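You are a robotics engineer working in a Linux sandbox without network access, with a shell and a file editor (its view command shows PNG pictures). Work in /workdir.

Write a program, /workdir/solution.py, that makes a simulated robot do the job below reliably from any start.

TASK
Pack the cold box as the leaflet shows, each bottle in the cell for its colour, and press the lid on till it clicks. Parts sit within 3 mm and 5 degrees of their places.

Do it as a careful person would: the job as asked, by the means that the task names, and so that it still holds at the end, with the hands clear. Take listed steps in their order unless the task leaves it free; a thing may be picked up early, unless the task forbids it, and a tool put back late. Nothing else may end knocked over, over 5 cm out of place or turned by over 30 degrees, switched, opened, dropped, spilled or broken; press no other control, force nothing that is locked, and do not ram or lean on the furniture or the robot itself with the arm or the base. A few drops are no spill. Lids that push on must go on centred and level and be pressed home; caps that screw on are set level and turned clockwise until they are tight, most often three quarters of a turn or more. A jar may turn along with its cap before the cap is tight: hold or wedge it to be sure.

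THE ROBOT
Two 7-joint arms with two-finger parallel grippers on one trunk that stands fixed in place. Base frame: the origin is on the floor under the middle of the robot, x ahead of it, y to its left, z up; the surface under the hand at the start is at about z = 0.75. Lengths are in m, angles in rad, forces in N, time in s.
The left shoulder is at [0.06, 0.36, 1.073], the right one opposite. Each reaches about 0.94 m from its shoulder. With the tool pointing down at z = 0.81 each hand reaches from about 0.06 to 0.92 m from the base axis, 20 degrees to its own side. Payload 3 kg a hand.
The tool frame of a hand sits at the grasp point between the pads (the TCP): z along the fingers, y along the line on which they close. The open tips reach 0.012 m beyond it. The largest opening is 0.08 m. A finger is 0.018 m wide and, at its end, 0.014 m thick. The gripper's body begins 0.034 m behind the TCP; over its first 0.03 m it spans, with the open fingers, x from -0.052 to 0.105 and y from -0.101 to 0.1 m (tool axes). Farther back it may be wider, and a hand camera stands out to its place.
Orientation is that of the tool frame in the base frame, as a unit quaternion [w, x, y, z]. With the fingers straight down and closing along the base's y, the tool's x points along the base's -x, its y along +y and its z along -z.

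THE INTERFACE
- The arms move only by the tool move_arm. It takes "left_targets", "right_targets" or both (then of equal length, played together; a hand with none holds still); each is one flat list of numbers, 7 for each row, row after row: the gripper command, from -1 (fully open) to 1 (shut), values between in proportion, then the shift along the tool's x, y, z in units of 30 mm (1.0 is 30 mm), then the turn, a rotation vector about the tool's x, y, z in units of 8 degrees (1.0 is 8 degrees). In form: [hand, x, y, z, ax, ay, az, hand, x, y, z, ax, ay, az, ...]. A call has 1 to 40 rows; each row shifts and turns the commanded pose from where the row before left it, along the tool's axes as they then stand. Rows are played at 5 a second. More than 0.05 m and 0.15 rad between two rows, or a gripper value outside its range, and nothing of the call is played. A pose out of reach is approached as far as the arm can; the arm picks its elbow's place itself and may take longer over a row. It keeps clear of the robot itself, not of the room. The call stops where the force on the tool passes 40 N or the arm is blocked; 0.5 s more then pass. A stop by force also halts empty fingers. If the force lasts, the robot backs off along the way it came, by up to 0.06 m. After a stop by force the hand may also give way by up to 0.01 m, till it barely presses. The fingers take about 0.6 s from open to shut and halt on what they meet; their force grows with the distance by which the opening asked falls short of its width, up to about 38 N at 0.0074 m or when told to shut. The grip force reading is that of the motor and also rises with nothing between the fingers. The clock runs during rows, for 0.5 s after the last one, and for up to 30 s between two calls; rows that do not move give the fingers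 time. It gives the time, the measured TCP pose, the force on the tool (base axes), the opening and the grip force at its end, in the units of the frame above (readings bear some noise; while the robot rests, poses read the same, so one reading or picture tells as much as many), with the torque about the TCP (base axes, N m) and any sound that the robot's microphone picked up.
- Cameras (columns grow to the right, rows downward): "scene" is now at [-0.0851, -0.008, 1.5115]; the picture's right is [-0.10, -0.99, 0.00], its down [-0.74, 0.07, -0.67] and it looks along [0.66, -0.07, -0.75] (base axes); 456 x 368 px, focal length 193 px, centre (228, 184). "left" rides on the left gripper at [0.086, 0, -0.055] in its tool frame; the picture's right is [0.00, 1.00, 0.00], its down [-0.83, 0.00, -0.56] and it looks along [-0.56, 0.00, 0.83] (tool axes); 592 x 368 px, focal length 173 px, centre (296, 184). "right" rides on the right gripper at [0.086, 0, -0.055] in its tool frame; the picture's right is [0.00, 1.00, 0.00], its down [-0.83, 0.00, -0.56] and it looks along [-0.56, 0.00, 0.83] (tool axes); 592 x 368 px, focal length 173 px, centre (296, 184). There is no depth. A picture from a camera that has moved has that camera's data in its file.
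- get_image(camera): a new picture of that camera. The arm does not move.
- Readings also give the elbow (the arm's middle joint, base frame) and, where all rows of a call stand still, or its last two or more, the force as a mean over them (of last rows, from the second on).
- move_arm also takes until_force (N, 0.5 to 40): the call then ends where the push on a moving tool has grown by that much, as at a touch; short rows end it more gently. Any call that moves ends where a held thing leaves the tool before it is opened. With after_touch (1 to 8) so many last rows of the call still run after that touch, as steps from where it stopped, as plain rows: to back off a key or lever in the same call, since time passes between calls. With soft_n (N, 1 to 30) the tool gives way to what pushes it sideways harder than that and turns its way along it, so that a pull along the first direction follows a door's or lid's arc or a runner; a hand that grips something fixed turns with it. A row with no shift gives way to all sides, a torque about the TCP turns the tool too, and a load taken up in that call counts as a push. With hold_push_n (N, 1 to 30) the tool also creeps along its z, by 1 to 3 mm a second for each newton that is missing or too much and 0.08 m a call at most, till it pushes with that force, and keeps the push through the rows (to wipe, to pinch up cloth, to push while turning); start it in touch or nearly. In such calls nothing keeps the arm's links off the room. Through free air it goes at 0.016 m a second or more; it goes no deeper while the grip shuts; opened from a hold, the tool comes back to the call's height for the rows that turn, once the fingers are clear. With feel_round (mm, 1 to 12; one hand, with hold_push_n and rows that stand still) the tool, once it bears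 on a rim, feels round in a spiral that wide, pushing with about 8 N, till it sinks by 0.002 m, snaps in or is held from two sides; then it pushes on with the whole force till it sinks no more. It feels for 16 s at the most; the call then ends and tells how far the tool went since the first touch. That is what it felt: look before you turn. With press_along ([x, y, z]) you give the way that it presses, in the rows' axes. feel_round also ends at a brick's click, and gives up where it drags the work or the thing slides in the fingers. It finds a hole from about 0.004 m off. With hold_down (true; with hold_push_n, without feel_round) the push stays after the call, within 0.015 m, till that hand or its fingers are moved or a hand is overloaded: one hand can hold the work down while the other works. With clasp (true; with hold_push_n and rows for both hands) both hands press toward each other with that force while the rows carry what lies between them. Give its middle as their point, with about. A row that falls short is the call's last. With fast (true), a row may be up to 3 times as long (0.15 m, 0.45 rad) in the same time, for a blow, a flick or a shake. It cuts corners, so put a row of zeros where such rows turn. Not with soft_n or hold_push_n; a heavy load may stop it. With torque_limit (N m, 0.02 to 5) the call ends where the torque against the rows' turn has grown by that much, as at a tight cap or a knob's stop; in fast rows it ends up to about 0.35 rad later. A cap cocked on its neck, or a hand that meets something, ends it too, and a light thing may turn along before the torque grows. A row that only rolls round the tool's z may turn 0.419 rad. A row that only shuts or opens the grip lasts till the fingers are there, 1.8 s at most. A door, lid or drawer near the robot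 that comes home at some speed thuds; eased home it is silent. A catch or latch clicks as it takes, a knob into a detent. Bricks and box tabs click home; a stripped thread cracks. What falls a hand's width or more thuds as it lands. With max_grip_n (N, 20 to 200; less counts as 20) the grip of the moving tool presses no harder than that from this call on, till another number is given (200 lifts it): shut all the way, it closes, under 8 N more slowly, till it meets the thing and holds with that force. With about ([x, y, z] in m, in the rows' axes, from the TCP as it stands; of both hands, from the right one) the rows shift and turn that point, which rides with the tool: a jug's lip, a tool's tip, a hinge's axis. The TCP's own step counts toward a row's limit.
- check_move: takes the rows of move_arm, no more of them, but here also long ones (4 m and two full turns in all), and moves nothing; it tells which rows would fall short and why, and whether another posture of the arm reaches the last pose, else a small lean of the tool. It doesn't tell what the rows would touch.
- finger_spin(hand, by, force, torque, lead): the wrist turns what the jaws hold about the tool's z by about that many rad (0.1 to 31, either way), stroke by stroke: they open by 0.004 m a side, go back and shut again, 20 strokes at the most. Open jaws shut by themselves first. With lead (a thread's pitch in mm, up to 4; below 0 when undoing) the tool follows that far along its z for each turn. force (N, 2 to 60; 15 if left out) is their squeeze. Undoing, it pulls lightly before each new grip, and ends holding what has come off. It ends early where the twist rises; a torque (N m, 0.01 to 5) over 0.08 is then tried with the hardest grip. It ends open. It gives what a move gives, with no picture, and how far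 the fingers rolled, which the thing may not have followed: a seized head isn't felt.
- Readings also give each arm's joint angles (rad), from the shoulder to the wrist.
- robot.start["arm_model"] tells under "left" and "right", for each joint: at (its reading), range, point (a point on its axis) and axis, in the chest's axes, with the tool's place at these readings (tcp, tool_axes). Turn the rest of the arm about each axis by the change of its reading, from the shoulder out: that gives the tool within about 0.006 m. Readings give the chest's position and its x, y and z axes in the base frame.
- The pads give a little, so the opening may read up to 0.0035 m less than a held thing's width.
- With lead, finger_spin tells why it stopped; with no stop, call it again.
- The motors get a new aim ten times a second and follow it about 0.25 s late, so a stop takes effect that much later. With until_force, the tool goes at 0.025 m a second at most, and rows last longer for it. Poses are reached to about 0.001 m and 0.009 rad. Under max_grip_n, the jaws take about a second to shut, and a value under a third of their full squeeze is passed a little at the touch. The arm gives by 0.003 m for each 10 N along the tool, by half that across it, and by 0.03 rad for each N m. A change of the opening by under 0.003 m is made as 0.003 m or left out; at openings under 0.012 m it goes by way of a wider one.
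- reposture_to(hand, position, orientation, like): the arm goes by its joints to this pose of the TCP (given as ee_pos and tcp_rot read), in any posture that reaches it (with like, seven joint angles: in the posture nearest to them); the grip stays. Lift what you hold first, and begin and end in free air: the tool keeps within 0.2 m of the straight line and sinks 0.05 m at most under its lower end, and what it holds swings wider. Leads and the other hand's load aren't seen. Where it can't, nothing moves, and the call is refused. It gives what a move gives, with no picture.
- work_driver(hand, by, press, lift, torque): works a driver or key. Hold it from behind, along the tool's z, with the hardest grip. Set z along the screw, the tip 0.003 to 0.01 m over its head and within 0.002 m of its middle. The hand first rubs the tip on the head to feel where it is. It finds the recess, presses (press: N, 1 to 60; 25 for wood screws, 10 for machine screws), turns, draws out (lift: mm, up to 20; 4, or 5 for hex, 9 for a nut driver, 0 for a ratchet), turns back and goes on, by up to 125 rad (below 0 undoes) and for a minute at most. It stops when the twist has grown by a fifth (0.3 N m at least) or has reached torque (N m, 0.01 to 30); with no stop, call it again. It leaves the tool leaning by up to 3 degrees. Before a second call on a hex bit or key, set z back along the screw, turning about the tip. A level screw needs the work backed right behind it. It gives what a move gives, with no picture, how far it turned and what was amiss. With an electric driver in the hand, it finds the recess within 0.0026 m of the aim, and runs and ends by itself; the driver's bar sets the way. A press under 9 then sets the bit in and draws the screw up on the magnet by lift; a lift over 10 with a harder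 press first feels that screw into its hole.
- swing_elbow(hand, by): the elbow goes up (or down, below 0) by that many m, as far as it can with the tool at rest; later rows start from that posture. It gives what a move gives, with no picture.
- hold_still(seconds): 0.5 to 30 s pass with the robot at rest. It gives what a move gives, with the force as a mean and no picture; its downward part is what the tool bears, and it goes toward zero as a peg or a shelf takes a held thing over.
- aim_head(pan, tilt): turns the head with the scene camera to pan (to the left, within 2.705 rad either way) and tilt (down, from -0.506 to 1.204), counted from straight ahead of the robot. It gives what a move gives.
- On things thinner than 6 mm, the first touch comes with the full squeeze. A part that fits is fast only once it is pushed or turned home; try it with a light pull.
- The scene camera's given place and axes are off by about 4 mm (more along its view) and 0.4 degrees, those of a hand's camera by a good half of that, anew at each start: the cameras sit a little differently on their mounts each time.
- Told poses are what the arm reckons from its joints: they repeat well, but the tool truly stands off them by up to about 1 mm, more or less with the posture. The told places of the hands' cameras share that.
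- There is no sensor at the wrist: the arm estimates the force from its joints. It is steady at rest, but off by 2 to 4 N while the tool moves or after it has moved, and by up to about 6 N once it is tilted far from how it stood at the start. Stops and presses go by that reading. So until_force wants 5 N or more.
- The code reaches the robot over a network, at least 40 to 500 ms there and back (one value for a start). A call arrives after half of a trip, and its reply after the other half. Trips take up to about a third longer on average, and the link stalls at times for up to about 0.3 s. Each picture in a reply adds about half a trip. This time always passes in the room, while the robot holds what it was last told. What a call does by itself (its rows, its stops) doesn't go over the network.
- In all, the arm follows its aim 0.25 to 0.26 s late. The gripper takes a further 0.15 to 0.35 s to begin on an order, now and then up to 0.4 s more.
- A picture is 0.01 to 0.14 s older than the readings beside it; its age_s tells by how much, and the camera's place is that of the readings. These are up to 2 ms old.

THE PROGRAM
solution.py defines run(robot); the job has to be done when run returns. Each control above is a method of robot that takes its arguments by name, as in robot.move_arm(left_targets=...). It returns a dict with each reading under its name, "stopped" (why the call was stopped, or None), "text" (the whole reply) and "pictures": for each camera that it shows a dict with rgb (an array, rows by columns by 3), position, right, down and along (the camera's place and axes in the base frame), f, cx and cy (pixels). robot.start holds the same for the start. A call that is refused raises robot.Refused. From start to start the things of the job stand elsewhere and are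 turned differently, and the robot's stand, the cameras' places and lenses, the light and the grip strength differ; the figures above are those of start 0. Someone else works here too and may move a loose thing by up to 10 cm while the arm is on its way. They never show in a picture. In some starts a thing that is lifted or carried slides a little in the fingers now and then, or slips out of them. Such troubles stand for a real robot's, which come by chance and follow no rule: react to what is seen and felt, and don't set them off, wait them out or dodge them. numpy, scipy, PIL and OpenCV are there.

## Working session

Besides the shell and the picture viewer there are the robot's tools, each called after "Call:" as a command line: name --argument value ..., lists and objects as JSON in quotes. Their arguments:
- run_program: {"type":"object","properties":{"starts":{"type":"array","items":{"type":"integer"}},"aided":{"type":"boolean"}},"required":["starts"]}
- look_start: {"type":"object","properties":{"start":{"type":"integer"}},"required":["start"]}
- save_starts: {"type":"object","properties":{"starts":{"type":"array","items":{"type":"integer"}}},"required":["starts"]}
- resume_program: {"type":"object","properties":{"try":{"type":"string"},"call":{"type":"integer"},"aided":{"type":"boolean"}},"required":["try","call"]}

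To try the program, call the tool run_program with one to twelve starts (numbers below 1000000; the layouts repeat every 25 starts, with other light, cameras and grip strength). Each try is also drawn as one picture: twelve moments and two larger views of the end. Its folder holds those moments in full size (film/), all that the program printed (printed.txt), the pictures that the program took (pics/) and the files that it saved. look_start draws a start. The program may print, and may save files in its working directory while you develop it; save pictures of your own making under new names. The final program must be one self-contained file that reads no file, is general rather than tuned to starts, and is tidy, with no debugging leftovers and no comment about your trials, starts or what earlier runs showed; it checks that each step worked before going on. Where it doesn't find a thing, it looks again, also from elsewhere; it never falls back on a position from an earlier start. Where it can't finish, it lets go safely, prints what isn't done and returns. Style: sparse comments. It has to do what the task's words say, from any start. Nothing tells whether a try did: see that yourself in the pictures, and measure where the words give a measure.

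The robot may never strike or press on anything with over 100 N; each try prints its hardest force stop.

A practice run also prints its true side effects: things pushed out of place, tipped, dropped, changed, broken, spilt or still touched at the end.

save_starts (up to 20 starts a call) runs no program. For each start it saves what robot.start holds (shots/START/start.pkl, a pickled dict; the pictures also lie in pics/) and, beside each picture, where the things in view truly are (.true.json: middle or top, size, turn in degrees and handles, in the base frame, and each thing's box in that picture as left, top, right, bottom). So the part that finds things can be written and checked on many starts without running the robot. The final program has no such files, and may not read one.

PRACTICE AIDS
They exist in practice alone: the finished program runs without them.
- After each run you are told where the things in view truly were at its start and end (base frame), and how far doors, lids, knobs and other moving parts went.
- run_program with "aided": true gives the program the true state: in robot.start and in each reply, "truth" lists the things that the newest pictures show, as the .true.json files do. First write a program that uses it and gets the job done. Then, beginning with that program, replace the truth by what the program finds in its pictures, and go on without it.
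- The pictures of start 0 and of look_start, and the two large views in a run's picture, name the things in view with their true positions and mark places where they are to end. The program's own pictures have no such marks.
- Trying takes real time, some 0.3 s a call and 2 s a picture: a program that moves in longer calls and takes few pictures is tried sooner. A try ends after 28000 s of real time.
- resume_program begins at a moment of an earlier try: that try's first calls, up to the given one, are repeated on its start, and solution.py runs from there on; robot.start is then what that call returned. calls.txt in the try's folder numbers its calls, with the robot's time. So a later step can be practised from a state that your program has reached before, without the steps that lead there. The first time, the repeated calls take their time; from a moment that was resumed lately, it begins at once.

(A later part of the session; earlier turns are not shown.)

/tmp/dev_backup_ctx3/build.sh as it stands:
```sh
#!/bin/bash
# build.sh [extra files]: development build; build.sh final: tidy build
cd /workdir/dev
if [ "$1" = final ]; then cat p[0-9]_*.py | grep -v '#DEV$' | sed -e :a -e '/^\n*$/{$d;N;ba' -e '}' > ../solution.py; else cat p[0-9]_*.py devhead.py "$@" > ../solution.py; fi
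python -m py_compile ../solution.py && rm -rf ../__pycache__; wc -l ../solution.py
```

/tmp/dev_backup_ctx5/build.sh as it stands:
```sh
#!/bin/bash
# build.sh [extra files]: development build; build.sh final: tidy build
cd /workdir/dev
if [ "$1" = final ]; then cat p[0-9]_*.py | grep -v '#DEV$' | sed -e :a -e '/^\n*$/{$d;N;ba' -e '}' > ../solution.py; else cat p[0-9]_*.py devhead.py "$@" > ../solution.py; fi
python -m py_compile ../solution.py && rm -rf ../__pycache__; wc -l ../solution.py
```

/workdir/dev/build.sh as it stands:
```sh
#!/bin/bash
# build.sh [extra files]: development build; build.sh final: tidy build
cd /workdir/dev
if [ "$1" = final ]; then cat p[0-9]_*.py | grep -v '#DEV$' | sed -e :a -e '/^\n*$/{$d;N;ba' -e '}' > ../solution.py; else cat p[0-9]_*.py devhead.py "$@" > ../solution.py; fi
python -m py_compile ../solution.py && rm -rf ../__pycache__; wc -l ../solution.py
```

Call:
run_program --starts '[234,235,236,237,238,239,240,241,242,244,245,246]'

```text
start 234: the program ran to its end; ended at 665 s after 299 calls; force stops 0; side effects: none; picture: runs/078_start234/film.png
truly, at the start (base frame, m): long divider middle [0.672, 0.148, 0.787], turned -135.0 degrees; short divider middle [0.679, 0.233, 0.787], turned -135.0 degrees; short divider middle [0.587, 0.142, 0.787], turned -135.0 degrees; ice pack middle [0.469, -0.023, 0.802], turned -135.0 degrees; ice pack middle [0.412, -0.08, 0.802], turned -135.0 degrees; pink yoghurt bottle middle [0.573, -0.184, 0.805], turned -135.0 degrees; yellow yoghurt bottle middle [0.357, -0.24, 0.771], turned -46.0 degrees; green yoghurt bottle middle [0.359, -0.126, 0.805], turned 82.0 degrees; yellow yoghurt bottle middle [0.627, -0.131, 0.805], turned -135.0 degrees; green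 yoghurt bottle middle [0.481, -0.305, 0.796], turned -81.0 degrees; pink yoghurt bottle middle [0.535, -0.102, 0.805], turned -34.0 degrees; temperature logger middle [0.54, 0.033, 0.803], turned -135.0 degrees; cold box lid middle [0.892, 0.325, 0.795], turned -160.0 degrees; cold box leaflet middle [0.659, -0.373, 0.883], turned -135.0 degrees; packing board middle [0.695, 0.083, 0.767], turned -135.0 degrees; cold box middle [0.739, 0.039, 0.801], turned -135.0 degrees
truly, at the end (base frame, m): cold box lid middle [0.739, 0.038, 0.869], turned -135.0 degrees; cold box leaflet middle [0.659, -0.373, 0.883], turned -135.0 degrees
The box is packed and shut.

start 235: the program ran to its end; ended at 614 s after 326 calls; force stops 0; side effects: none; picture: runs/078_start235/film.png
truly, at the start (base frame, m): long divider middle [0.521, 0.18, 0.787], turned -90.0 degrees; short divider middle [0.465, 0.245, 0.787], turned -90.0 degrees; short divider middle [0.465, 0.115, 0.787], turned -90.0 degrees; ice pack middle [0.498, -0.085, 0.802], turned -90.0 degrees; ice pack middle [0.498, -0.165, 0.802], turned -90.0 degrees; pink yoghurt bottle middle [0.686, -0.125, 0.805], turned -90.0 degrees; yellow yoghurt bottle middle [0.455, -0.319, 0.771], turned -179.0 degrees; green yoghurt bottle middle [0.608, -0.05, 0.805], turned -90.0 degrees; yellow yoghurt bottle middle [0.686, -0.05, 0.805], turned -90.0 degrees; green yoghurt bottle middle [0.701, -0.33, 0.796], turned 42.0 degrees; pink yoghurt bottle middle [0.661, -0.209, 0.805], turned -179.0 degrees; temperature logger middle [0.508, 0.005, 0.803], turned -90.0 degrees; cold box lid middle [0.639, 0.458, 0.795], turned 104.0 degrees; cold box middle [0.645, 0.15, 0.801], turned -90.0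 degrees; packing board middle [0.583, 0.15, 0.767], turned -90.0 degrees; woven sack middle [0.942, 0.255, 1.122]
truly, at the end (base frame, m): cold box lid middle [0.646, 0.149, 0.869], turned 90.0 degrees
Trying again: the right hand did not get through (stopped in row 4 (right hand): the held thing left the tool; the commanded pose is now the measured one).
The box is packed and shut.

start 236: the program ran to its end; ended at 1066 s after 439 calls; force stops 1, the hardest at 40 N; side effects: none; picture: runs/078_start236/film.png
truly, at the start (base frame, m): long divider middle [0.708, 0.113, 0.787], turned -135.0 degrees; short divider middle [0.714, 0.198, 0.787], turned -135.0 degrees; short divider middle [0.622, 0.106, 0.787], turned -135.0 degrees; ice pack middle [0.504, -0.059, 0.802], turned -135.0 degrees; ice pack middle [0.448, -0.115, 0.802], turned -135.0 degrees; pink yoghurt bottle middle [0.605, -0.247, 0.805], turned -172.0 degrees; yellow yoghurt bottle middle [0.366, -0.137, 0.805], turned -17.0 degrees; green yoghurt bottle middle [0.6, -0.126, 0.805], turned -33.0 degrees; yellow yoghurt bottle middle [0.662, -0.167, 0.805], turned -135.0 degrees; green yoghurt bottle middle [0.532, -0.353, 0.796], turned -70.0 degrees; pink yoghurt bottle middle [0.566, -0.18, 0.805], turned 130.0 degrees; temperature logger middle [0.575, -0.002, 0.803], turned -135.0 degrees; cold box lid middle [0.955, 0.274, 0.795], turned 66.0 degrees; cold box leaflet middle [0.694, -0.408, 0.883], turned -135.0 degrees; packing board middle [0.73, 0.048, 0.767], turned -135.0 degrees; cold box middle [0.774, 0.004, 0.801], turned -135.0 degrees
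truly, at the end (base frame, m): cold box lid middle [0.775, 0.003, 0.869], turned 45.0 degrees; cold box leaflet middle [0.694, -0.408, 0.883], turned -135.0 degrees
Trying again: the right hand did not get through (stopped in row 5 (right hand): the held thing left the tool; the commanded pose is now the measured one).
Trying again: the right hand did not get through (stopped in row 6 (right hand): the held thing left the tool; the commanded pose is now the measured one).
Trying again: the right hand did not get through (stopped in row 5 (right hand): the held thing left the tool; the commanded pose is now the measured one).
The box is packed and shut.

start 237: the program ran to its end; ended at 761 s after 419 calls; force stops 0; side effects: none; picture: runs/078_start237/film.png
truly, at the start (base frame, m): long divider middle [0.672, 0.219, 0.787], turned -135.0 degrees; short divider middle [0.679, 0.304, 0.787], turned -135.0 degrees; short divider middle [0.587, 0.212, 0.787], turned -135.0 degrees; ice pack middle [0.469, 0.047, 0.802], turned -135.0 degrees; ice pack middle [0.412, -0.009, 0.802], turned -135.0 degrees; pink yoghurt bottle middle [0.601, -0.138, 0.805], turned 2.0 degrees; yellow yoghurt bottle middle [0.435, -0.117, 0.805], turned -62.0 degrees; green yoghurt bottle middle [0.525, -0.055, 0.805], turned -27.0 degrees; yellow yoghurt bottle middle [0.642, -0.062, 0.805], turned 12.0 degrees; green yoghurt bottle middle [0.516, -0.186, 0.805], turned -103.0 degrees; pink yoghurt bottle middle [0.353, -0.029, 0.805], turned 143.0 degrees; temperature logger middle [0.539, 0.104, 0.803], turned -135.0 degrees; cold box lid middle [0.909, 0.378, 0.795], turned -33.0 degrees; cold box leaflet middle [0.656, -0.3, 0.883], turned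 -135.0 degrees; packing board middle [0.695, 0.154, 0.767], turned -135.0 degrees; cold box middle [0.739, 0.11, 0.801], turned -135.0 degrees
truly, at the end (base frame, m): cold box lid middle [0.739, 0.11, 0.869], turned 45.0 degrees
Trying again: the ice pack did not come up.
Trying again: the green bottle did not come up.
Trying again: the yellow bottle did not come up.
Trying again: the left hand did not get through (stopped in row 4 (left hand): the held thing left the tool; the commanded pose is now the measured one).
The box is packed and shut.

start 238: the program ran to its end; ended at 1169 s after 517 calls; force stops 0; side effects: none; picture: runs/078_start238/film.png
truly, at the start (base frame, m): long divider middle [0.708, 0.042, 0.787], turned -135.0 degrees; short divider middle [0.714, 0.127, 0.787], turned -135.0 degrees; short divider middle [0.622, 0.035, 0.787], turned -135.0 degrees; ice pack middle [0.504, -0.129, 0.802], turned -135.0 degrees; ice pack middle [0.448, -0.186, 0.802], turned -135.0 degrees; pink yoghurt bottle middle [0.609, -0.291, 0.805], turned -135.0 degrees; yellow yoghurt bottle middle [0.472, -0.308, 0.805], turned 32.0 degrees; green yoghurt bottle middle [0.602, -0.147, 0.805], turned 59.0 degrees; yellow yoghurt bottle middle [0.694, -0.245, 0.805], turned -88.0 degrees; green yoghurt bottle middle [0.605, -0.435, 0.789], turned 19.0 degrees; pink yoghurt bottle middle [0.569, -0.223, 0.805], turned -158.0 degrees; temperature logger middle [0.575, -0.073, 0.803], turned -135.0 degrees; cold box lid middle [0.89, 0.25, 0.795], turned 44.0 degrees; packing board middle [0.73, -0.023, 0.767], turned -135.0 degrees; cold box leaflet middle [0.709, -0.499, 0.883], turned -136.0 degrees; cold box middle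 [0.774, -0.067, 0.801], turned -135.0 degrees
truly, at the end (base frame, m): cold box lid middle [0.774, -0.067, 0.869], turned -135.0 degrees; cold box leaflet middle [0.709, -0.499, 0.883], turned -136.0 degrees
Trying again: the long divider stands 2 mm too high.
Trying again: the left hand did not get through (stopped in row 8 (left hand): the held thing left the tool; the commanded pose is now the measured one).
Trying again: the right hand did not get through (stopped in row 23 (right hand): the held thing left the tool; the commanded pose is now the measured one).
The box is packed and shut.

start 239: the program ran to its end; ended at 864 s after 430 calls; force stops 0; side effects: none; picture: runs/078_start239/film.png
truly, at the start (base frame, m): long divider middle [0.708, 0.042, 0.787], turned -135.0 degrees; short divider middle [0.714, 0.127, 0.787], turned -135.0 degrees; short divider middle [0.622, 0.035, 0.787], turned -135.0 degrees; ice pack middle [0.504, -0.129, 0.802], turned -135.0 degrees; ice pack middle [0.448, -0.186, 0.802], turned -135.0 degrees; pink yoghurt bottle middle [0.609, -0.291, 0.805], turned -135.0 degrees; yellow yoghurt bottle middle [0.389, -0.338, 0.771], turned -45.0 degrees; green yoghurt bottle middle [0.614, -0.17, 0.805], turned -99.0 degrees; yellow yoghurt bottle middle [0.682, -0.228, 0.805], turned -132.0 degrees; green yoghurt bottle middle [0.54, -0.37, 0.805], turned 138.0 degrees; pink yoghurt bottle middle [0.509, -0.253, 0.805], turned 126.0 degrees; temperature logger middle [0.575, -0.073, 0.803], turned -135.0 degrees; cold box lid middle [0.948, 0.177, 0.795], turned -12.0 degrees; packing board middle [0.73, -0.023, 0.767], turned -135.0 degrees; cold box leaflet middle [0.724, -0.51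, 0.883], turned -137.0 degrees; cold box middle [0.774, -0.067, 0.801], turned -135.0 degrees
truly, at the end (base frame, m): ice pack middle [0.849, 0.01, 0.818], turned 45.0 degrees; ice pack middle [0.7, -0.142, 0.818], turned -135.0 degrees; pink yoghurt bottle middle [0.829, -0.048, 0.821], turned 150.0 degrees; yellow yoghurt bottle middle [0.792, -0.013, 0.821], turned -34.0 degrees; green yoghurt bottle middle [0.758, -0.12, 0.821], turned -101.0 degrees; yellow yoghurt bottle middle [0.794, -0.085, 0.821], turned -135.0 degrees; green yoghurt bottle middle [0.756, -0.048, 0.821], turned 135.0 degrees; pink yoghurt bottle middle [0.72, -0.085, 0.821], turned 111.0 degrees; cold box lid middle [0.775, -0.067, 0.869], turned 45.0 degrees; cold box leaflet middle [0.724, -0.51, 0.883], turned -137.0 degrees
Trying again: the right hand did not get through (stopped in row 4 (right hand): the held thing left the tool; the commanded pose is now the measured one).
Trying again: the right hand did not get through (stopped in row 4 (right hand): the held thing left the tool; the commanded pose is now the measured one).
Trying again: the green bottle did not come up.
Trying again: the green bottle did not come up.
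The box is packed and shut.

start 240: the program ran to its end; ended at 652 s after 343 calls; force stops 1, the hardest at 40 N; side effects: none; picture: runs/078_start240/film.png
truly, at the start (base frame, m): long divider middle [0.672, 0.148, 0.787], turned -135.0 degrees; short divider middle [0.679, 0.233, 0.787], turned -135.0 degrees; short divider middle [0.587, 0.142, 0.787], turned -135.0 degrees; ice pack middle [0.469, -0.023, 0.802], turned -135.0 degrees; ice pack middle [0.412, -0.08, 0.802], turned -135.0 degrees; pink yoghurt bottle middle [0.573, -0.184, 0.805], turned -135.0 degrees; yellow yoghurt bottle middle [0.514, -0.118, 0.805], turned 167.0 degrees; green yoghurt bottle middle [0.494, 0.062, 0.805], turned -148.0 degrees; yellow yoghurt bottle middle [0.627, -0.131, 0.805], turned -135.0 degrees; green yoghurt bottle middle [0.456, -0.336, 0.796], turned 100.0 degrees; pink yoghurt bottle middle [0.287, -0.154, 0.771], turned -43.0 degrees; temperature logger middle [0.54, 0.033, 0.803], turned -135.0 degrees; cold box lid middle [0.902, 0.289, 0.795], turned -7.0 degrees; cold box leaflet middle [0.655, -0.372, 0.883], turned -133.0 degrees; packing board middle [0.695, 0.083, 0.767], turned -135.0 degrees; cold box middle [0.739, 0.039, 0.801], turned -135.0 degrees
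truly, at the end (base frame, m): cold box lid middle [0.74, 0.038, 0.869], turned 45.0 degrees; cold box leaflet middle [0.655, -0.372, 0.883], turned -133.0 degrees
Trying again: the left hand did not get through (stopped in row 8 (left hand): the held thing left the tool; the commanded pose is now the measured one).
The box is packed and shut.

start 241: the program ran to its end; ended at 646 s after 304 calls; force stops 0; side effects: none; picture: runs/078_start241/film.png
truly, at the start (base frame, m): long divider middle [0.371, 0.53, 0.787], turned -90.0 degrees; short divider middle [0.315, 0.595, 0.787], turned -90.0 degrees; short divider middle [0.315, 0.465, 0.787], turned -90.0 degrees; ice pack middle [0.348, 0.265, 0.802], turned -90.0 degrees; ice pack middle [0.348, 0.185, 0.802], turned -90.0 degrees; pink yoghurt bottle middle [0.625, 0.233, 0.79], turned 163.0 degrees; yellow yoghurt bottle middle [0.44, 0.048, 0.771], turned 1.0 degrees; green yoghurt bottle middle [0.398, 0.313, 0.805], turned -89.0 degrees; yellow yoghurt bottle middle [0.575, 0.319, 0.805], turned -11.0 degrees; green yoghurt bottle middle [0.568, 0.12, 0.805], turned -178.0 degrees; pink yoghurt bottle middle [0.501, 0.232, 0.805], turned -14.0 degrees; temperature logger middle [0.358, 0.355, 0.803], turned -90.0 degrees; cold box lid middle [0.449, 0.812, 0.795], turned -70.0 degrees; cold box middle [0.495, 0.5, 0.801], turned -90.0 degrees; packing board middle [0.433, 0.5, 0.767], turned -90.0 degrees; cold box leaflet middle [0.742, 0.147, 0.883], turned -90.0 degrees
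truly, at the end (base frame, m): cold box lid middle [0.496, 0.501, 0.869], turned -90.0 degrees; cold box middle [0.496, 0.501, 0.801], turned -90.0 degrees; packing board middle [0.433, 0.5, 0.767], turned -90.0 degrees; woven sack middle [0.792, 0.605, 1.122]
The box is packed and shut.

start 242: the program ran to its end; ended at 600 s after 307 calls; force stops 0; side effects: none; picture: runs/078_start242/film.png
truly, at the start (base frame, m): long divider middle [0.708, 0.183, 0.787], turned -135.0 degrees; short divider middle [0.714, 0.269, 0.787], turned -135.0 degrees; short divider middle [0.622, 0.177, 0.787], turned -135.0 degrees; ice pack middle [0.504, 0.012, 0.802], turned -135.0 degrees; ice pack middle [0.448, -0.045, 0.802], turned -135.0 degrees; pink yoghurt bottle middle [0.491, -0.285, 0.796], turned -63.0 degrees; yellow yoghurt bottle middle [0.542, -0.095, 0.805], turned 141.0 degrees; green yoghurt bottle middle [0.532, 0.114, 0.805], turned -33.0 degrees; yellow yoghurt bottle middle [0.632, -0.259, 0.797], turned -131.0 degrees; green yoghurt bottle middle [0.556, -0.202, 0.805], turned -135.0 degrees; pink yoghurt bottle middle [0.4, -0.071, 0.805], turned 176.0 degrees; temperature logger middle [0.575, 0.069, 0.803], turned -135.0 degrees; cold box lid middle [0.901, 0.38, 0.795], turned -138.0 degrees; cold box leaflet middle [0.694, -0.338, 0.883], turned -135.0 degrees; cold box middle [0.774, 0.074, 0.801], turned -135.0 degrees; packing board middle [0.73, 0.118, 0.767], turned -135.0 degrees
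truly, at the end (base frame, m): cold box lid middle [0.775, 0.074, 0.869], turned -135.0 degrees
The box is packed and shut.

start 244: the program ran to its end; ended at 642 s after 336 calls; force stops 0; side effects: none; picture: runs/078_start244/film.png
truly, at the start (base frame, m): long divider middle [0.672, 0.148, 0.787], turned -135.0 degrees; short divider middle [0.679, 0.233, 0.787], turned -135.0 degrees; short divider middle [0.587, 0.141, 0.787], turned -135.0 degrees; ice pack middle [0.469, -0.023, 0.802], turned -135.0 degrees; ice pack middle [0.412, -0.08, 0.802], turned -135.0 degrees; pink yoghurt bottle middle [0.573, -0.185, 0.805], turned -135.0 degrees; yellow yoghurt bottle middle [0.402, -0.271, 0.771], turned -42.0 degrees; green yoghurt bottle middle [0.495, 0.081, 0.805], turned -150.0 degrees; yellow yoghurt bottle middle [0.626, -0.132, 0.805], turned -135.0 degrees; green yoghurt bottle middle [0.52, -0.238, 0.805], turned -135.0 degrees; pink yoghurt bottle middle [0.385, -0.158, 0.805], turned 121.0 degrees; temperature logger middle [0.54, 0.033, 0.803], turned -135.0 degrees; cold box lid middle [0.964, 0.33, 0.795], turned -62.0 degrees; cold box leaflet middle [0.678, -0.396, 0.883], turned -133.0 degrees; packing board middle [0.695, 0.083, 0.767], turned -135.0 degrees
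truly, at the end (base frame, m): cold box lid middle [0.739, 0.038, 0.869], turned 45.0 degrees; cold box leaflet middle [0.678, -0.396, 0.883], turned -133.0 degrees
The box is packed and shut.

start 245: the program ran to its end; ended at 944 s after 427 calls; force stops 0; side effects: none; picture: runs/078_start245/film.png
truly, at the start (base frame, m): long divider middle [0.708, 0.042, 0.787], turned -135.0 degrees; short divider middle [0.714, 0.127, 0.787], turned -135.0 degrees; short divider middle [0.622, 0.035, 0.787], turned -135.0 degrees; ice pack middle [0.504, -0.129, 0.802], turned -135.0 degrees; ice pack middle [0.448, -0.186, 0.802], turned -135.0 degrees; pink yoghurt bottle middle [0.609, -0.291, 0.805], turned -135.0 degrees; yellow yoghurt bottle middle [0.517, -0.298, 0.805], turned 48.0 degrees; green yoghurt bottle middle [0.439, -0.264, 0.805], turned 132.0 degrees; yellow yoghurt bottle middle [0.726, -0.3, 0.795], turned 153.0 degrees; green yoghurt bottle middle [0.537, -0.378, 0.805], turned -35.0 degrees; pink yoghurt bottle middle [0.321, -0.256, 0.771], turned -45.0 degrees; temperature logger middle [0.575, -0.073, 0.803], turned -135.0 degrees; cold box lid middle [0.949, 0.229, 0.795], turned -124.0 degrees; cold box leaflet middle [0.695, -0.479, 0.883], turned -135.0 degrees; packing board middle [0.73, -0.023, 0.767], turned -135.0 degrees; cold box middle [0.774, -0.067, 0.801], turned -135.0 degrees
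truly, at the end (base frame, m): cold box lid middle [0.775, -0.067, 0.869], turned 45.0 degrees; cold box leaflet middle [0.695, -0.479, 0.883], turned -135.0 degrees
Trying again: the right hand did not get through (stopped in row 14 (right hand): the held thing left the tool; the commanded pose is now the measured one).
Trying again: the left hand did not get through (stopped in row 9 (left hand): the held thing left the tool; the commanded pose is now the measured one).
Trying again: no free way for the right hand.
The box is packed and shut.

start 246: the program ran to its end; ended at 553 s after 277 calls; force stops 0; side effects: none; picture: runs/078_start246/film.png
truly, at the start (base frame, m): long divider middle [0.371, 0.53, 0.787], turned -90.0 degrees; short divider middle [0.315, 0.595, 0.787], turned -90.0 degrees; short divider middle [0.315, 0.465, 0.787], turned -90.0 degrees; ice pack middle [0.348, 0.265, 0.802], turned -90.0 degrees; ice pack middle [0.348, 0.185, 0.802], turned -90.0 degrees; pink yoghurt bottle middle [0.605, 0.342, 0.796], turned 85.0 degrees; yellow yoghurt bottle middle [0.418, 0.125, 0.805], turned -55.0 degrees; green yoghurt bottle middle [0.445, 0.294, 0.805], turned -118.0 degrees; yellow yoghurt bottle middle [0.536, 0.3, 0.805], turned -90.0 degrees; green yoghurt bottle middle [0.554, 0.12, 0.805], turned -12.0 degrees; pink yoghurt bottle middle [0.486, 0.222, 0.805], turned -78.0 degrees; temperature logger middle [0.358, 0.355, 0.803], turned -90.0 degrees; cold box lid middle [0.392, 0.818, 0.795], turned -65.0 degrees; cold box middle [0.495, 0.5, 0.801], turned -90.0 degrees; packing board middle [0.433, 0.5, 0.767], turned -90.0 degrees; cold box leaflet middle [0.742, 0.148, 0.883], turned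 -91.0 degrees
truly, at the end (base frame, m): cold box lid middle [0.495, 0.501, 0.869], turned -90.0 degrees; cold box middle [0.495, 0.501, 0.801], turned -90.0 degrees; packing board middle [0.433, 0.5, 0.767], turned -90.0 degrees; woven sack middle [0.792, 0.605, 1.122]
The box is packed and shut.
```

```bash
cd /workdir/dev; python meas2.py '078_*'; cp ../v/a.png ../v/m078.png; python chk.py '078_*'; cp ../v/a.png ../v/c078.png; for n in 236 240; do echo == $n; grep -n -i -B3 -A3 "force on the tool\|passed\|40 N" ../runs/078_start$n/calls.txt | cut -c1-260 | head -30; done
```

```text
234 [315] mm [0.9 0.6 0.4 0.8 0.7 0.7 1.3 0.9 0.6] deg max 1.0 match min 0.60 n min 17
235 [339] mm [1.2 0.9 1.  0.8 1.  0.9 0.7 1.4 1.5] deg max 0.7 match min 0.69 n min 15
236 [463] mm [0.3 0.7 0.8 0.4 0.5 0.5 1.1 0.7 1.6] deg max 1.0 match min 0.63 n min 18
237 [429] mm [0.5 0.6 0.8 0.7 0.2 1.  0.6 0.5 1. ] deg max 0.6 match min 0.70 n min 25
238 [545] mm [0.5 0.6 0.3 0.5 0.5 0.7 1.5 0.8 0.4] deg max 0.8 match min 0.73 n min 18
239 [454] mm [0.4 1.  0.5 2.  0.8 1.  0.9 0.8 0.6] deg max 0.9 match min 0.50 n min 14
240 [358] mm [0.6 0.8 0.4 0.8 1.  1.1 1.  0.7 0.9] deg max 1.1 match min 0.64 n min 20
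241 [317] mm [1.  0.6 0.6 0.8 0.7 1.1 2.  0.9 0.4] deg max 1.3 match min 0.63 n min 21
242 [321] mm [0.8 0.9 0.5 1.3 0.8 0.8 1.6 1.9 1.9] deg max 0.8 match min 0.70 n min 16
244 [351] mm [0.6 0.8 0.5 0.4 1.6 0.8 1.5 1.5 1.5] deg max 0.9 match min 0.62 n min 26
245 [449] mm [0.3 1.3 1.  0.3 0.6 1.4 1.4 1.4 1.1] deg max 0.9 match min 0.70 n min 18
246 [287] mm [0.3 1.3 0.4 0.5 1.3 1.5 0.2 0.6 0.2] deg max 0.8 match min 0.77 n min 19
== 236
== 240
```

View /workdir/runs/078_start239/film.png

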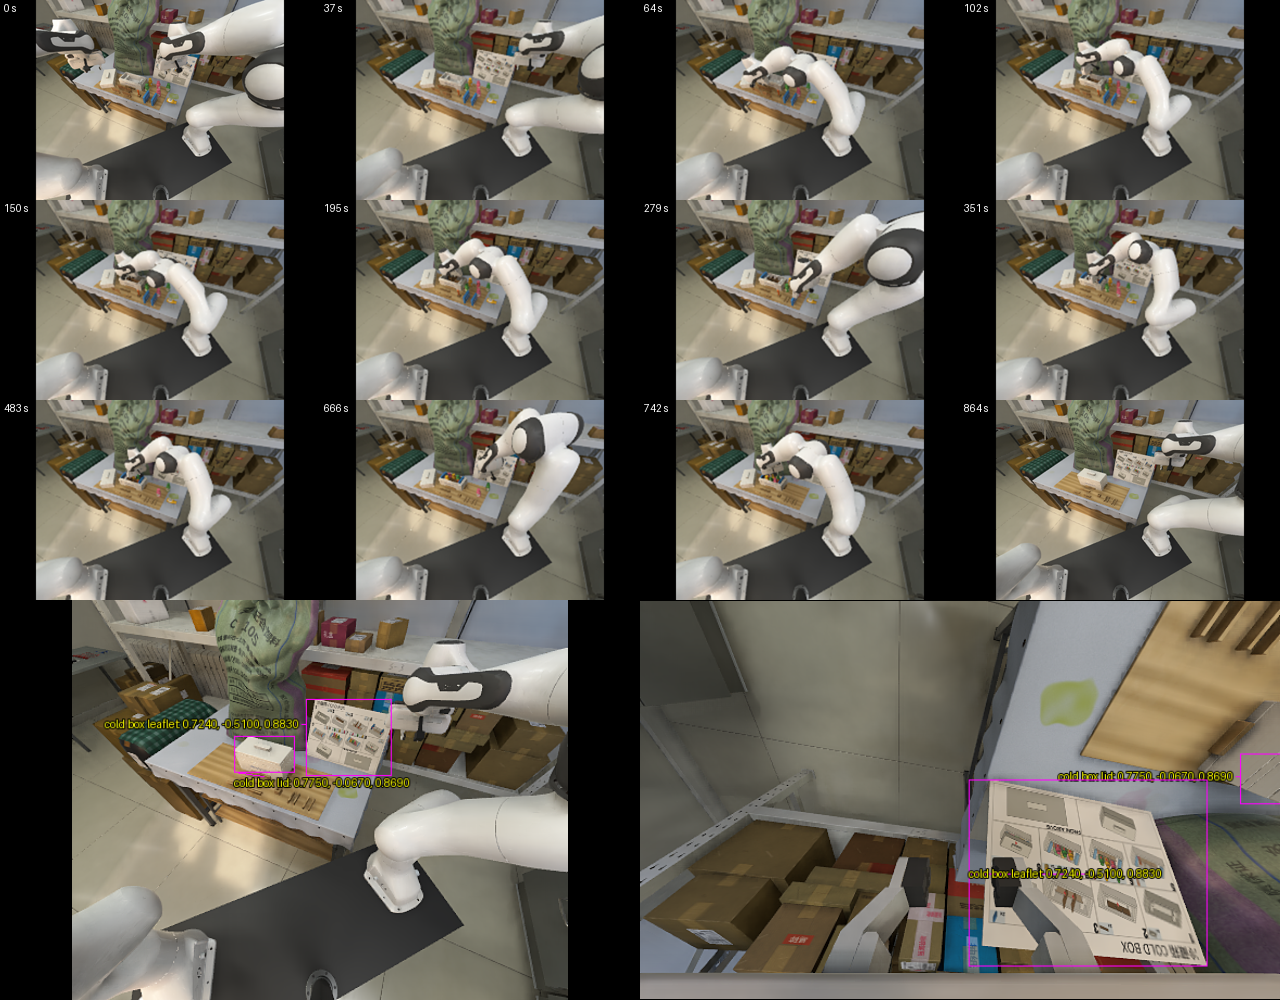

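```bash
cd /workdir/runs; head -3 078_start236/calls.txt | cut -c1-300; for n in 236 240; do echo == $n; ls 078_start$n; grep -n -i "stop" 078_start$n/calls.txt | grep -v -i "grown\|touch" | cut -c1-260 | head -20; done
```

```text
1 4.8 s move_arm
2 8.3 s move_arm
3 8.8 s get_image
== 236
calls.txt
film
film.png
pics
printed.txt
solution.py
== 240
calls.txt
film
film.png
pics
printed.txt
solution.py
```

View /workdir/v/m078.png

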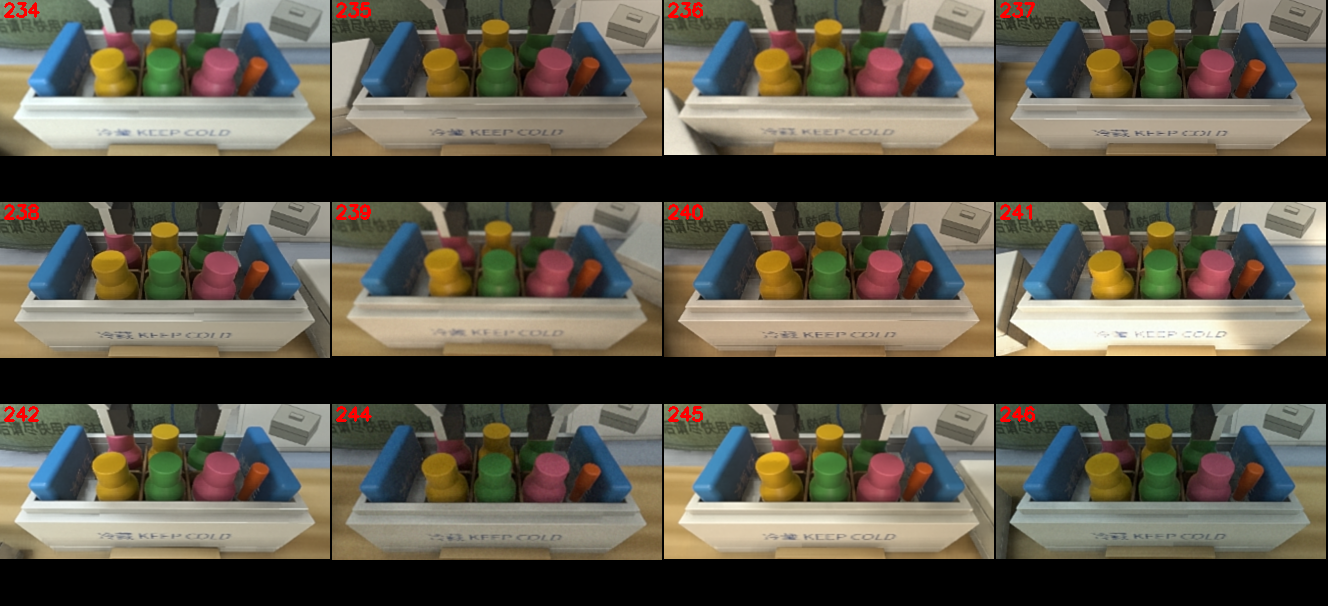

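```bash
cd /workdir/dev; grep -n "def " p8_job.py p7_hand.py | cut -c1-140; grep -n -A48 "def press_lid\|def shut_box\|def close_box" p8_job.py | head -120; cat devhead.py
```

```text
p8_job.py:15:    def __init__(self, robot):
p8_job.py:21:    def easiest(self, things, targets, grips=None):
p8_job.py:27:    def stopover(self, things, target, grips=None):
p8_job.py:42:    def lay_aside(self, bottles):
p8_job.py:58:    def bring_within_reach(self, name, target):
p8_job.py:91:    def restand(self, plan):
p8_job.py:101:    def clear_neighbour(self, things):
p8_job.py:103:        def distance(bottle):
p8_job.py:113:    def touches(self, arm, spots, heading, leans, room):
p8_job.py:120:    def roll_up(self, bottle):
p8_job.py:128:        def touches(arm):
p8_job.py:150:    def draw_nearer(self, lid):
p8_job.py:171:    def slides(self, lid, arm, spot):
p8_job.py:185:    def realign(self):
p8_job.py:196:    def pack(self, name, cell):
p8_job.py:222:    def recover(self, name):
p8_job.py:231:    def look_again(self, name, spot):
p8_job.py:243:    def work(self):
p8_job.py:262:    def withdraw(self, arm):
p8_job.py:275:def run(robot):
p7_hand.py:7:    def __init__(self, spots, sway, guided, askew=0):
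p7_hand.py:22:def descent(T, depth, step):
p7_hand.py:26:def threading(start, end, spots, sway, gently=0.008):
p7_hand.py:28:    def straight(high, low, step):
p7_hand.py:42:def tight_spots(stuck, known):
p7_hand.py:47:def slewing(start, rim, angle):
p7_hand.py:54:def clearly_better(fit, than):
p7_hand.py:58:def is_squashed(arm):
p7_hand.py:66:    def side_view(self, arm, thing, slant):
p7_hand.py:71:    def refit(self, thing, views):
p7_hand.py:86:    def reach_down(self, arm, grasp):
p7_hand.py:96:    def take_hold(self, plan):
p7_hand.py:105:    def pick(self, plan):
p7_hand.py:140:    def scoop(self, plan):
p7_hand.py:165:    def gauge(self, arm):
p7_hand.py:183:    def refit_box(self, views):
p7_hand.py:190:    def let_go(self, arm, at, room=LET_GO):
p7_hand.py:196:    def free_places(self, thing, stances=None):
p7_hand.py:213:    def resting_place(self, arm):
p7_hand.py:226:    def set_down(self, arm, place):
p7_hand.py:246:    def free_hand(self, arm):
p7_hand.py:256:    def insert(self, plan, cell):
p7_hand.py:263:        def tool(x, y, height, yaw=0.0):
p7_hand.py:266:        def measure():
p7_hand.py:271:        def offset():
p7_hand.py:316:    def press_home(self, arm):
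p7_hand.py:323:    def inspect(self, plan):
p7_hand.py:342:    def centre(self, plan, cell, nudges=()):
p7_hand.py:369:    def push_down(self, plan, force):

# ---- development only
import pickle as _pk, time as _tm
_kept = []
_robot = []
def _fmt(v):
    if isinstance(v, (float, np.floating)): return '%.3g' % v
    if isinstance(v, np.ndarray): return '[' + ' '.join('%.1f' % x if abs(x) < 1000 else '%.0f' % x for x in v.ravel()) + ']'
    return str(v)
def dev(*a):
    t = max([getattr(r, 'clock', 0) for r in _robot] + [0])
    with open('log.txt', 'a') as f: f.write('%5.1f #%d v%d ' % (t, _robot[0].n if _robot else 0, len(_kept) - 1) + ' '.join(_fmt(v) for v in a) + '\n')
def dev_keep(view):
    r = _robot[0].last_pic
    p = r['pictures'][view.camera.name]
    _pk.dump(dict(picture=p, name=view.camera.name, opening=view.opening, truth=r.get('truth'), mount=view.camera.mount, gains=view.camera.gains,
                  things=[(t.kind, t.at, t.colour, t.packed) for t in _robot[0].bench.things] if _robot[0].bench else []), open('v%03d.pkl' % len(_kept), 'wb'))
    _kept.append(1)
class Rec:
    def __init__(s, r): s.r = r; s.start = r.start; s.Refused = r.Refused; s.clock = 0; s.n = 0; s.bench = None; s.keys = set(); _robot.append(s)
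    def __getattr__(s, k):
        f = getattr(s.r, k)
        def g(**kw):
            try: out = f(**kw)
            except s.Refused as e: dev('REFUSED', k, str(e)[:400]); raise
            s.n += 1
            s.clock = out.get('clock', s.clock)
            if k == 'get_image': s.last_pic = out
            if out.get('stopped') and 'as much as was asked' not in out['stopped']: dev('STOP', out['stopped'][:200])
            if 'out of reach' in out.get('text', ''): dev('REACH', [l[l.find('row'):] if 'out of reach' in l else l[l.find('['):] for l in out['text'].split('\n') if 'out of reach' in l or (l.startswith(kw.get('hand') or list(kw)[0].split('_')[0]) and 'joint angles' in l)])
            for key in out:
                if key not in s.start and key not in s.keys and 'stopped in' not in key and 'mean force' not in key: s.keys.add(key); dev('KEY', key, str(out[key])[:200])
                if 'sound' in key or 'heard' in key: dev('SOUND', key, out[key])
            return out
        return g
def restore(b, run, k):
    import glob
    d = glob.glob('/workdir/runs/' + run)[0]
    for j in range(k + 1):
        p = _pk.load(open(d + '/v%03d.pkl' % j, 'rb'))
        for a in b.arms:
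            if a.side == p['name']: a.camera.mount, a.camera.gains, a.camera.known = p['mount'], p['gains'], True
    b.things = []
    for kind, at, c, packed in p['things']:
        t = Thing(kind, at, c); t.packed = packed; b.things.append(t)
        if kind in ('box', 'board', 'backdrop', 'leaflet'): setattr(b, kind, t)
    for a in b.arms:
        a.parked = a.side != p['name']
        if not a.parked: a.width = p['opening']
def tru(b, name, frame=None):
    T = _robot[0].last_pic.get('truth') or []
    T = T['things'] if isinstance(T, dict) else T
    for t in T:
        if name in t['name']: dev('TRUTH', t['name'], carry(inv(b.box.at if frame is None else frame), t['centre']) * 1e3, t['size'], t['yaw'], t['tilt'], t['foot_top_z'])
def dev_off(arm, goal, off, start):
    d = goal[:3, 3] - arm.shoulder; r = unit(d * (1, 1, 0)); F = np.array([r, np.cross(UP, r), UP]) @ goal[:3, :3]
    with open('off.txt', 'a') as f: f.write('%s %d %d %.3f %.3f ' % (arm.side[0], _robot[0].n, 1e3 * np.linalg.norm(goal[:3, 3] - start[:3, 3]), np.hypot(*d[:2]), goal[2, 3]) + ' '.join('%.2f' % (v * 1e3) for v in np.r_[F @ off[:3], F @ off[3:]]) + '\n')
def dev_tru(b, thing, cell):
    T = _robot[0].last_pic.get('truth') or []
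    T = T['things'] if isinstance(T, dict) else T
    box = [t for t in T if t['name'] == 'cold box']
    B = flat(*box[0]['centre'][:2], 0.759, np.radians(box[0]['yaw'])) if box else b.box.at
    c = [(carry(inv(B @ cell), t['centre']) - (0, 0, t['size'][2] / 2), t) for t in T if thing.kind.split()[0] in t['name'] and t['name'] != 'cold box']
    if c:
        p, t = min(c, key=lambda o: np.linalg.norm(o[0][:2]))
        dev('   true', p * 1e3, 'tilt', t['tilt'], 'span %.0f' % ((t['foot_top_z'][1] - t['foot_top_z'][0] - t['size'][2]) * 1e3), 'boxerr', untwist(inv(B) @ b.box.at) * 1e3)
def dev_pack(b, name='ice pack'):
    T = _robot[0].last_pic.get('truth') or []
    T = T['things'] if isinstance(T, dict) else T
    for t in T:
        if name in t['name'] and 'board' not in t['name'] and abs(t['foot_top_z'][0] - .775) + abs(t['foot_top_z'][1] - .861) > .004: dev('   pack', carry(inv(b.board.at), t['centre']) * 1e3, 'tilt', t['tilt'], 'z', (np.array(t['foot_top_z']) - .759) * 1e3)
def dev_scoop(p, b):
    L = inv(b.board.at) @ p.grasp(); P = inv(b.board.at) @ p.target
    dev('SCOOP', p.arm.side, 'cost', p.cost, 'attack', np.degrees(p.attack), 'style', p.style[:3, 3] * 1e3, p.style[:3, 2], 'tcp', L[:3, 3] * 1e3, 'z', L[:3, 2], 'to', carry(P, p.thing.shape.middle) * 1e3, 'putz', (P @ p.style)[:3, 2])
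def dev_plan(tag, plan, b):
    dev(tag, plan.thing.name, plan.arm.side, plan.style[:3, 3] * 1e3, 'lean', np.degrees(np.arctan2(plan.style[0, 2], -plan.style[2, 2])), 'skew', np.degrees(yaw_of(plan.spin)), 'drop', plan.drop, 'cost', plan.cost, 'from', carry(inv(b.board.at), plan.thing.at[:3, 3]) * 1e3, 'tilt', np.degrees(tilt_of(plan.thing.at)), 'to', carry(inv(b.board.at), plan.target[:3, 3]) * 1e3)
def dev_joints(arm):
    q = arm.solve([arm.at])[0][0]; a, b = arm.chain(np.array([q, arm.joints]))[2][:, 3]
    with open('joints.txt', 'a') as f: f.write('%s %d %.0f %.0f %s %s\n' % (arm.side[0], _robot[0].n, np.linalg.norm(a - b) * 1e3, np.degrees(tilt_of(arm.at @ pose(axes=DOWN))), _fmt(arm.joints), _fmt(q)))
_snap = Bench.snap
def _snap2(self, arm):
    view = _snap(self, arm); dev_keep(view); return view
Bench.snap = _snap2
_run = run
def run(robot):
    import traceback
    try:
        _run(Rec(robot))
    except SystemExit:
        pass
    except Exception:
        dev('CRASH', traceback.format_exc()[-700:])
```

```bash
cd /workdir/dev; sed -n 256,400p p7_hand.py; sed -n 196,300p p8_job.py
```

```text
    def insert(self, plan, cell):
        """Puts the load into its cell, given in the box frame."""
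        arm, thing, fitting = plan.arm, plan.thing, FITTINGS[plan.thing.kind]
        is_lid, aside = thing.kind == 'lid', 0.0
        if 'divider' in thing.kind:  # one that had hung by an end is aimed away from that end
            aside = np.clip(0.01 * (inv(self.box.at @ cell) @ arm.origin)[0, 2], -0.001, 0.001)

        def tool(x, y, height, yaw=0.0):
            return self.box.at @ cell @ flat(x + aside, y, height, yaw) @ inv(arm.hold)

        def measure():
            view = self.gauge(arm)
            if not is_lid:
                self.refit_box([view])

        def offset():
            return inv(self.box.at @ cell) @ arm.at @ arm.hold

        top, end = fitting.spots[0] + 0.006, plan.drop or -0.002
        spots = () if thing.kind == 'bottle' else fitting.spots
        self.travel(arm, tool(0, 0, OVER_CAPS if is_lid else top + 0.008))
        for height in np.arange(OVER_CAPS, top, -0.004)[1:]:
            if is_squashed(arm):
                arm.move(tool(0, 0, height))
        measure()
        for attempt, wider in enumerate((1, -1.3, 1.8, -2.4, 3, -1)):
            arm.move(tool(0, 0, top))
            measure()
            dev_tru(self, thing, cell)  #DEV
            arm.move(tool(0, 0, top))
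            sway = (np.sign(wider) if is_lid else wider) * fitting.sway
            legs = threading(top, end, spots, sway)
            if fitting.askew and top > fitting.spots[0]:
                angle = min((fitting.askew, -fitting.askew), key=lambda yaw: arm.solve([tool(0, 0, top, yaw)])[1][0])
                entry = slewing(top, fitting.spots[0], angle)
                legs = [entry, *threading(entry[-1][2], end, spots, sway)]
            for leg in legs:
                if arm.feel([tool(*step) for step in leg], attempt // 2):
                    break
            if not plan.grips.holds(arm.opening):
                break
            height = offset()[2, 3]
            dev('down', offset()[:3, 3] * 1e3, arm.force, arm.reply['stopped'] is not None)  #DEV
            if is_lid:
                self.gauge(arm)
                slope = offset()[2, 0]
                dev('slope', slope * 1e3, offset()[:3, 3] * 1e3); dev_tru(self, thing, cell)  #DEV
                if height < fitting.guided and abs(slope) < 0.012 and self.press_home(arm):
                    break
                aside += 0.002 * np.clip(slope / 0.012, -1, 1)
            elif height < (fitting.guided if attempt > 1 or 'divider' in thing.kind else plan.drop + 0.004):
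                break
            else:
                self.snap(arm); dev_tru(self, thing, cell)  #DEV
                top, spots = height + 0.006, tight_spots(height, fitting.spots)
        else:
            arm.move(tool(0, 0, OVER_CAPS if is_lid else fitting.spots[0] + 0.02))
            raise Trouble(f'the {thing.name} does not go in')
        self.let_go(arm, self.box.at @ cell)

    def press_home(self, arm):
        """Presses down firmly, and tells whether it clicked."""
        arm.heard = ''
        arm.play(descent(arm.aim, 0.03, 0.001), until_force=CLICK_FORCE)
        dev('press', arm.force, arm.heard)  #DEV
        return 'snap' in arm.heard or 'click' in arm.heard

    def inspect(self, plan):
        """How far the highest end of a part that was put in stands over its place."""
        arm, thing = plan.arm, plan.thing
        views = [self.snap(arm)]
        if 'divider' in thing.kind or thing.kind == 'lid':
            views += self.side_view(arm, thing, 0.5 if 'divider' in thing.kind else 1.0)
        fit = Fit(thing.shape, thing.at, (0.001, 0.001, 0.008, 0.02, 0.04, 0.01), views, self.others(thing))
        if 'divider' in thing.kind and fit.match < 0.8:
            hung = [thing.at @ pose((0, 0, 0.022), turn([0, slope, 0])) for slope in (0, 0.28, -0.28)]
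            other = best_fit(thing.shape, hung, (0.003, 0.002, 0.004, 0.04, 0.03, 0.015), views, self.others(thing))
            dev('hung', other.match, other.merit, fit.merit)  #DEV
            fit = other if clearly_better(other, fit) and other.match > fit.match else fit
        dev('check', thing.name, fit.match, fit.count, fit.moved * 1e3, fit.doubt * 1e3, shows_colour(views[0], thing, fit.at, self.others(thing))); dev_tru(self, thing, inv(self.box.at) @ thing.at)  #DEV
        if fit.match < 0.4:
            raise Trouble(f'the {thing.name} is not seen in its place')
        ends = np.array([(s * thing.shape.hull[:, 0].max(), 0, 0) for s in (1, -1)])
        doubt = np.hypot(fit.doubt[2], ends[0, 0] * fit.doubt[4])
        return carry(inv(thing.at) @ fit.at, ends)[:, 2].max() - 2 * doubt, fit.at

    def centre(self, plan, cell, nudges=()):
        """Takes a bottle that was put in by its cap again and shifts it, while it stands off its place.

        The nudges are places along the box, counted from that of the bottle, by way of which it goes.
        """
        arm, bottle = plan.arm, plan.thing
        for slack in CENTRED:
            view = self.snap(arm)
            self.refit_box([view])
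            place = self.box.at @ cell
            fit = Fit(bottle.shape, place, (0.003, 0.003, 0.0003, 0.002, 0.002, 0), [view], self.others(bottle), 0)
            x, y, _ = carry(inv(place) @ fit.at, bottle.shape.middle)
            dev('centre', fit.match, np.array([x, y]) * 1e3); dev_tru(self, bottle, cell)  #DEV
            bottle.at = place @ flat(x, y)
            if np.hypot(x, y) < slack and not nudges:
                return
            grasp = raised(bottle.at, plan.drop) @ plan.style
            if not self.reach_down(arm, roomiest(grasp, hand_points(arm.width), self.things)):
                break
            self.take_hold(plan)
            tool = raised(place @ inv(arm.hold), 0.004)
            detour, nudges = [shifted(tool, nudge * self.box.at[:3, 0]) for nudge in np.repeat(nudges, 4)], ()
            arm.feel([raised(arm.aim, 0.003), *detour, *descent(tool, 0.005, 0.001)])
            dev('shifted', (inv(place) @ arm.at @ arm.hold)[:3, 3] * 1e3, arm.force, arm.reply['stopped'] is not None)  #DEV
            self.let_go(arm, place)
        print(f'The {bottle.name} may stand off the middle of its cell.')

    def push_down(self, plan, force):
        """Presses on a part in its place with shut fingertips."""
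        arm, thing = plan.arm, plan.thing
        tips = pose((plan.style[0, 3], 0.006, thing.shape.height + 0.012), plan.style[:3, :3])
        arm.width = 0
        self.travel(arm, raised(thing.at @ tips, 0.04))
        arm.play(descent(arm.aim, 0.044 + 0.0004 * force, 0.0015), until_force=force)
        arm.move(raised(arm.at, 0.04))


    def pack(self, name, cell):
        if name == 'lid' and self.jolted:
            self.jolted = False
            self.realign()
        plan = self.bring_within_reach(name, self.box.at @ cell)
        cell = inv(self.box.at) @ plan.target
        dev_plan('PLAN', plan, self)  #DEV
        if name == 'lid':
            self.get_ready(plan.arm)
            self.refit_box(self.side_view(plan.arm, self.box, 0.7))
        self.pick(plan)
        self.insert(plan, cell)
        for force in (CLICK_FORCE if name == 'lid' else 8, None):
            proud, seen_at = self.inspect(plan)
            if proud < (0.002 if 'divider' in name or name == 'lid' else 0.006):
                if 'bottle' in name:
                    self.centre(plan, cell)
                    self.filled.append((plan.thing, cell))
                plan.thing.packed = True
                return
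            if not force or proud > 0.02:
                break
            self.push_down(plan, force)
        plan.thing.at = seen_at
        raise Trouble(f'the {name} stands {1000 * proud:.0f} mm too high')

    def recover(self, name):
        """Frees the hands after a mishap, and looks where things are by now."""
        spot = min(self.arms, key=lambda arm: arm.parked).at[:3, 3]
        self.jolted |= name != 'lid' and (np.abs(carry(inv(self.box.at), spot)[:2]) < (0.16, 0.09)).all()
        for arm in self.arms:
            if arm.load:
                self.free_hand(arm)
        self.look_again(name, spot)

    def look_again(self, name, spot):
        """Looks anew for a part that was last near the spot, and for what it may have knocked."""
        names = [step for step, _ in self.to_do]
        if name in TINTS or 'bottle' in name:
            x, y = np.clip(carry(inv(self.board.at), spot)[:2], (-0.2, -0.15), (0.45, 0.1))
            views = self.look_round([(x, y, 0.28, heading, 0.45) for heading in (0.7, 1.57, 2.5)] + BOTTLE_SIGHTS)
            for kind in TINTS:
                self.seek_fallen(kind, names.count(kind), views)
            self.seek_bottles([step.split()[0] for step in names if 'bottle' in step], views)
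        elif name == 'lid' and not any(lid.at[2, 3] > TABLE + RIB for lid in self.loose('lid')):
            self.seek_lid()

    def work(self):
        cells = self.survey()
        bottles = [(f'{colour} bottle', flat(column * CELL_X, row * CELL_Y, FLOOR)) for column, row, colour in cells]
        self.to_do = [*STEPS, *bottles, LAST_STEP]
        failures = 0
        while self.to_do:
            name, cell = self.to_do[0]
            try:
                if failures:
                    self.recover(name)
                self.pack(name, cell)
                self.to_do, failures = self.to_do[1:], 0
            except Trouble as trouble:
                dev('TROUBLE', trouble)  #DEV
                failures += 1
                if failures == TRIES:
                    raise
                print(f'Trying again: {trouble}.')

    def withdraw(self, arm):
        """Leaves the hand empty and clear of everything."""
        try:
            if arm.load:
                self.free_hand(arm)
            if not arm.parked:
                self.park(arm)
        except (Trouble, self.robot.Refused):
            if arm.load and arm.feel(descent(arm.aim, 0.3, 0.005)):
                self.let_go(arm, arm.at @ arm.hold)
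            arm.move(raised(arm.aim, 0.05), until_force=10)


def run(robot):
    packer = Packer(robot)
    robot.bench = packer  #DEV
    try:
        packer.work()
        print('The box is packed and shut.')
        dev('DONE')  #DEV
    except (Trouble, robot.Refused) as trouble:
        print(f'Stopped: {trouble}. Not done: {", ".join(name for name, _ in packer.to_do)}.')
        dev('FAILED', trouble)  #DEV
    for arm in sorted(packer.arms, key=lambda arm: arm.load is None):
        packer.withdraw(arm)
```

```bash
cd /workdir/dev; cmp ../solution.py ../keep/v077/solution.py && ./build.sh; grep -n "CLICK_FORCE =" p*.py; cat lg.sh
```

```text
2483 ../solution.py
p7_hand.py:17:CLICK_FORCE = 35
#!/bin/bash
# lg.sh RUN PATTERN [FROM]
for d in /workdir/runs/$1; do echo "== $(basename $d)"; sed -n "/${3:-PLAN}/,\$p" $d/log.txt | grep -E "$2" | cut -c1-${W:-150}; done
```

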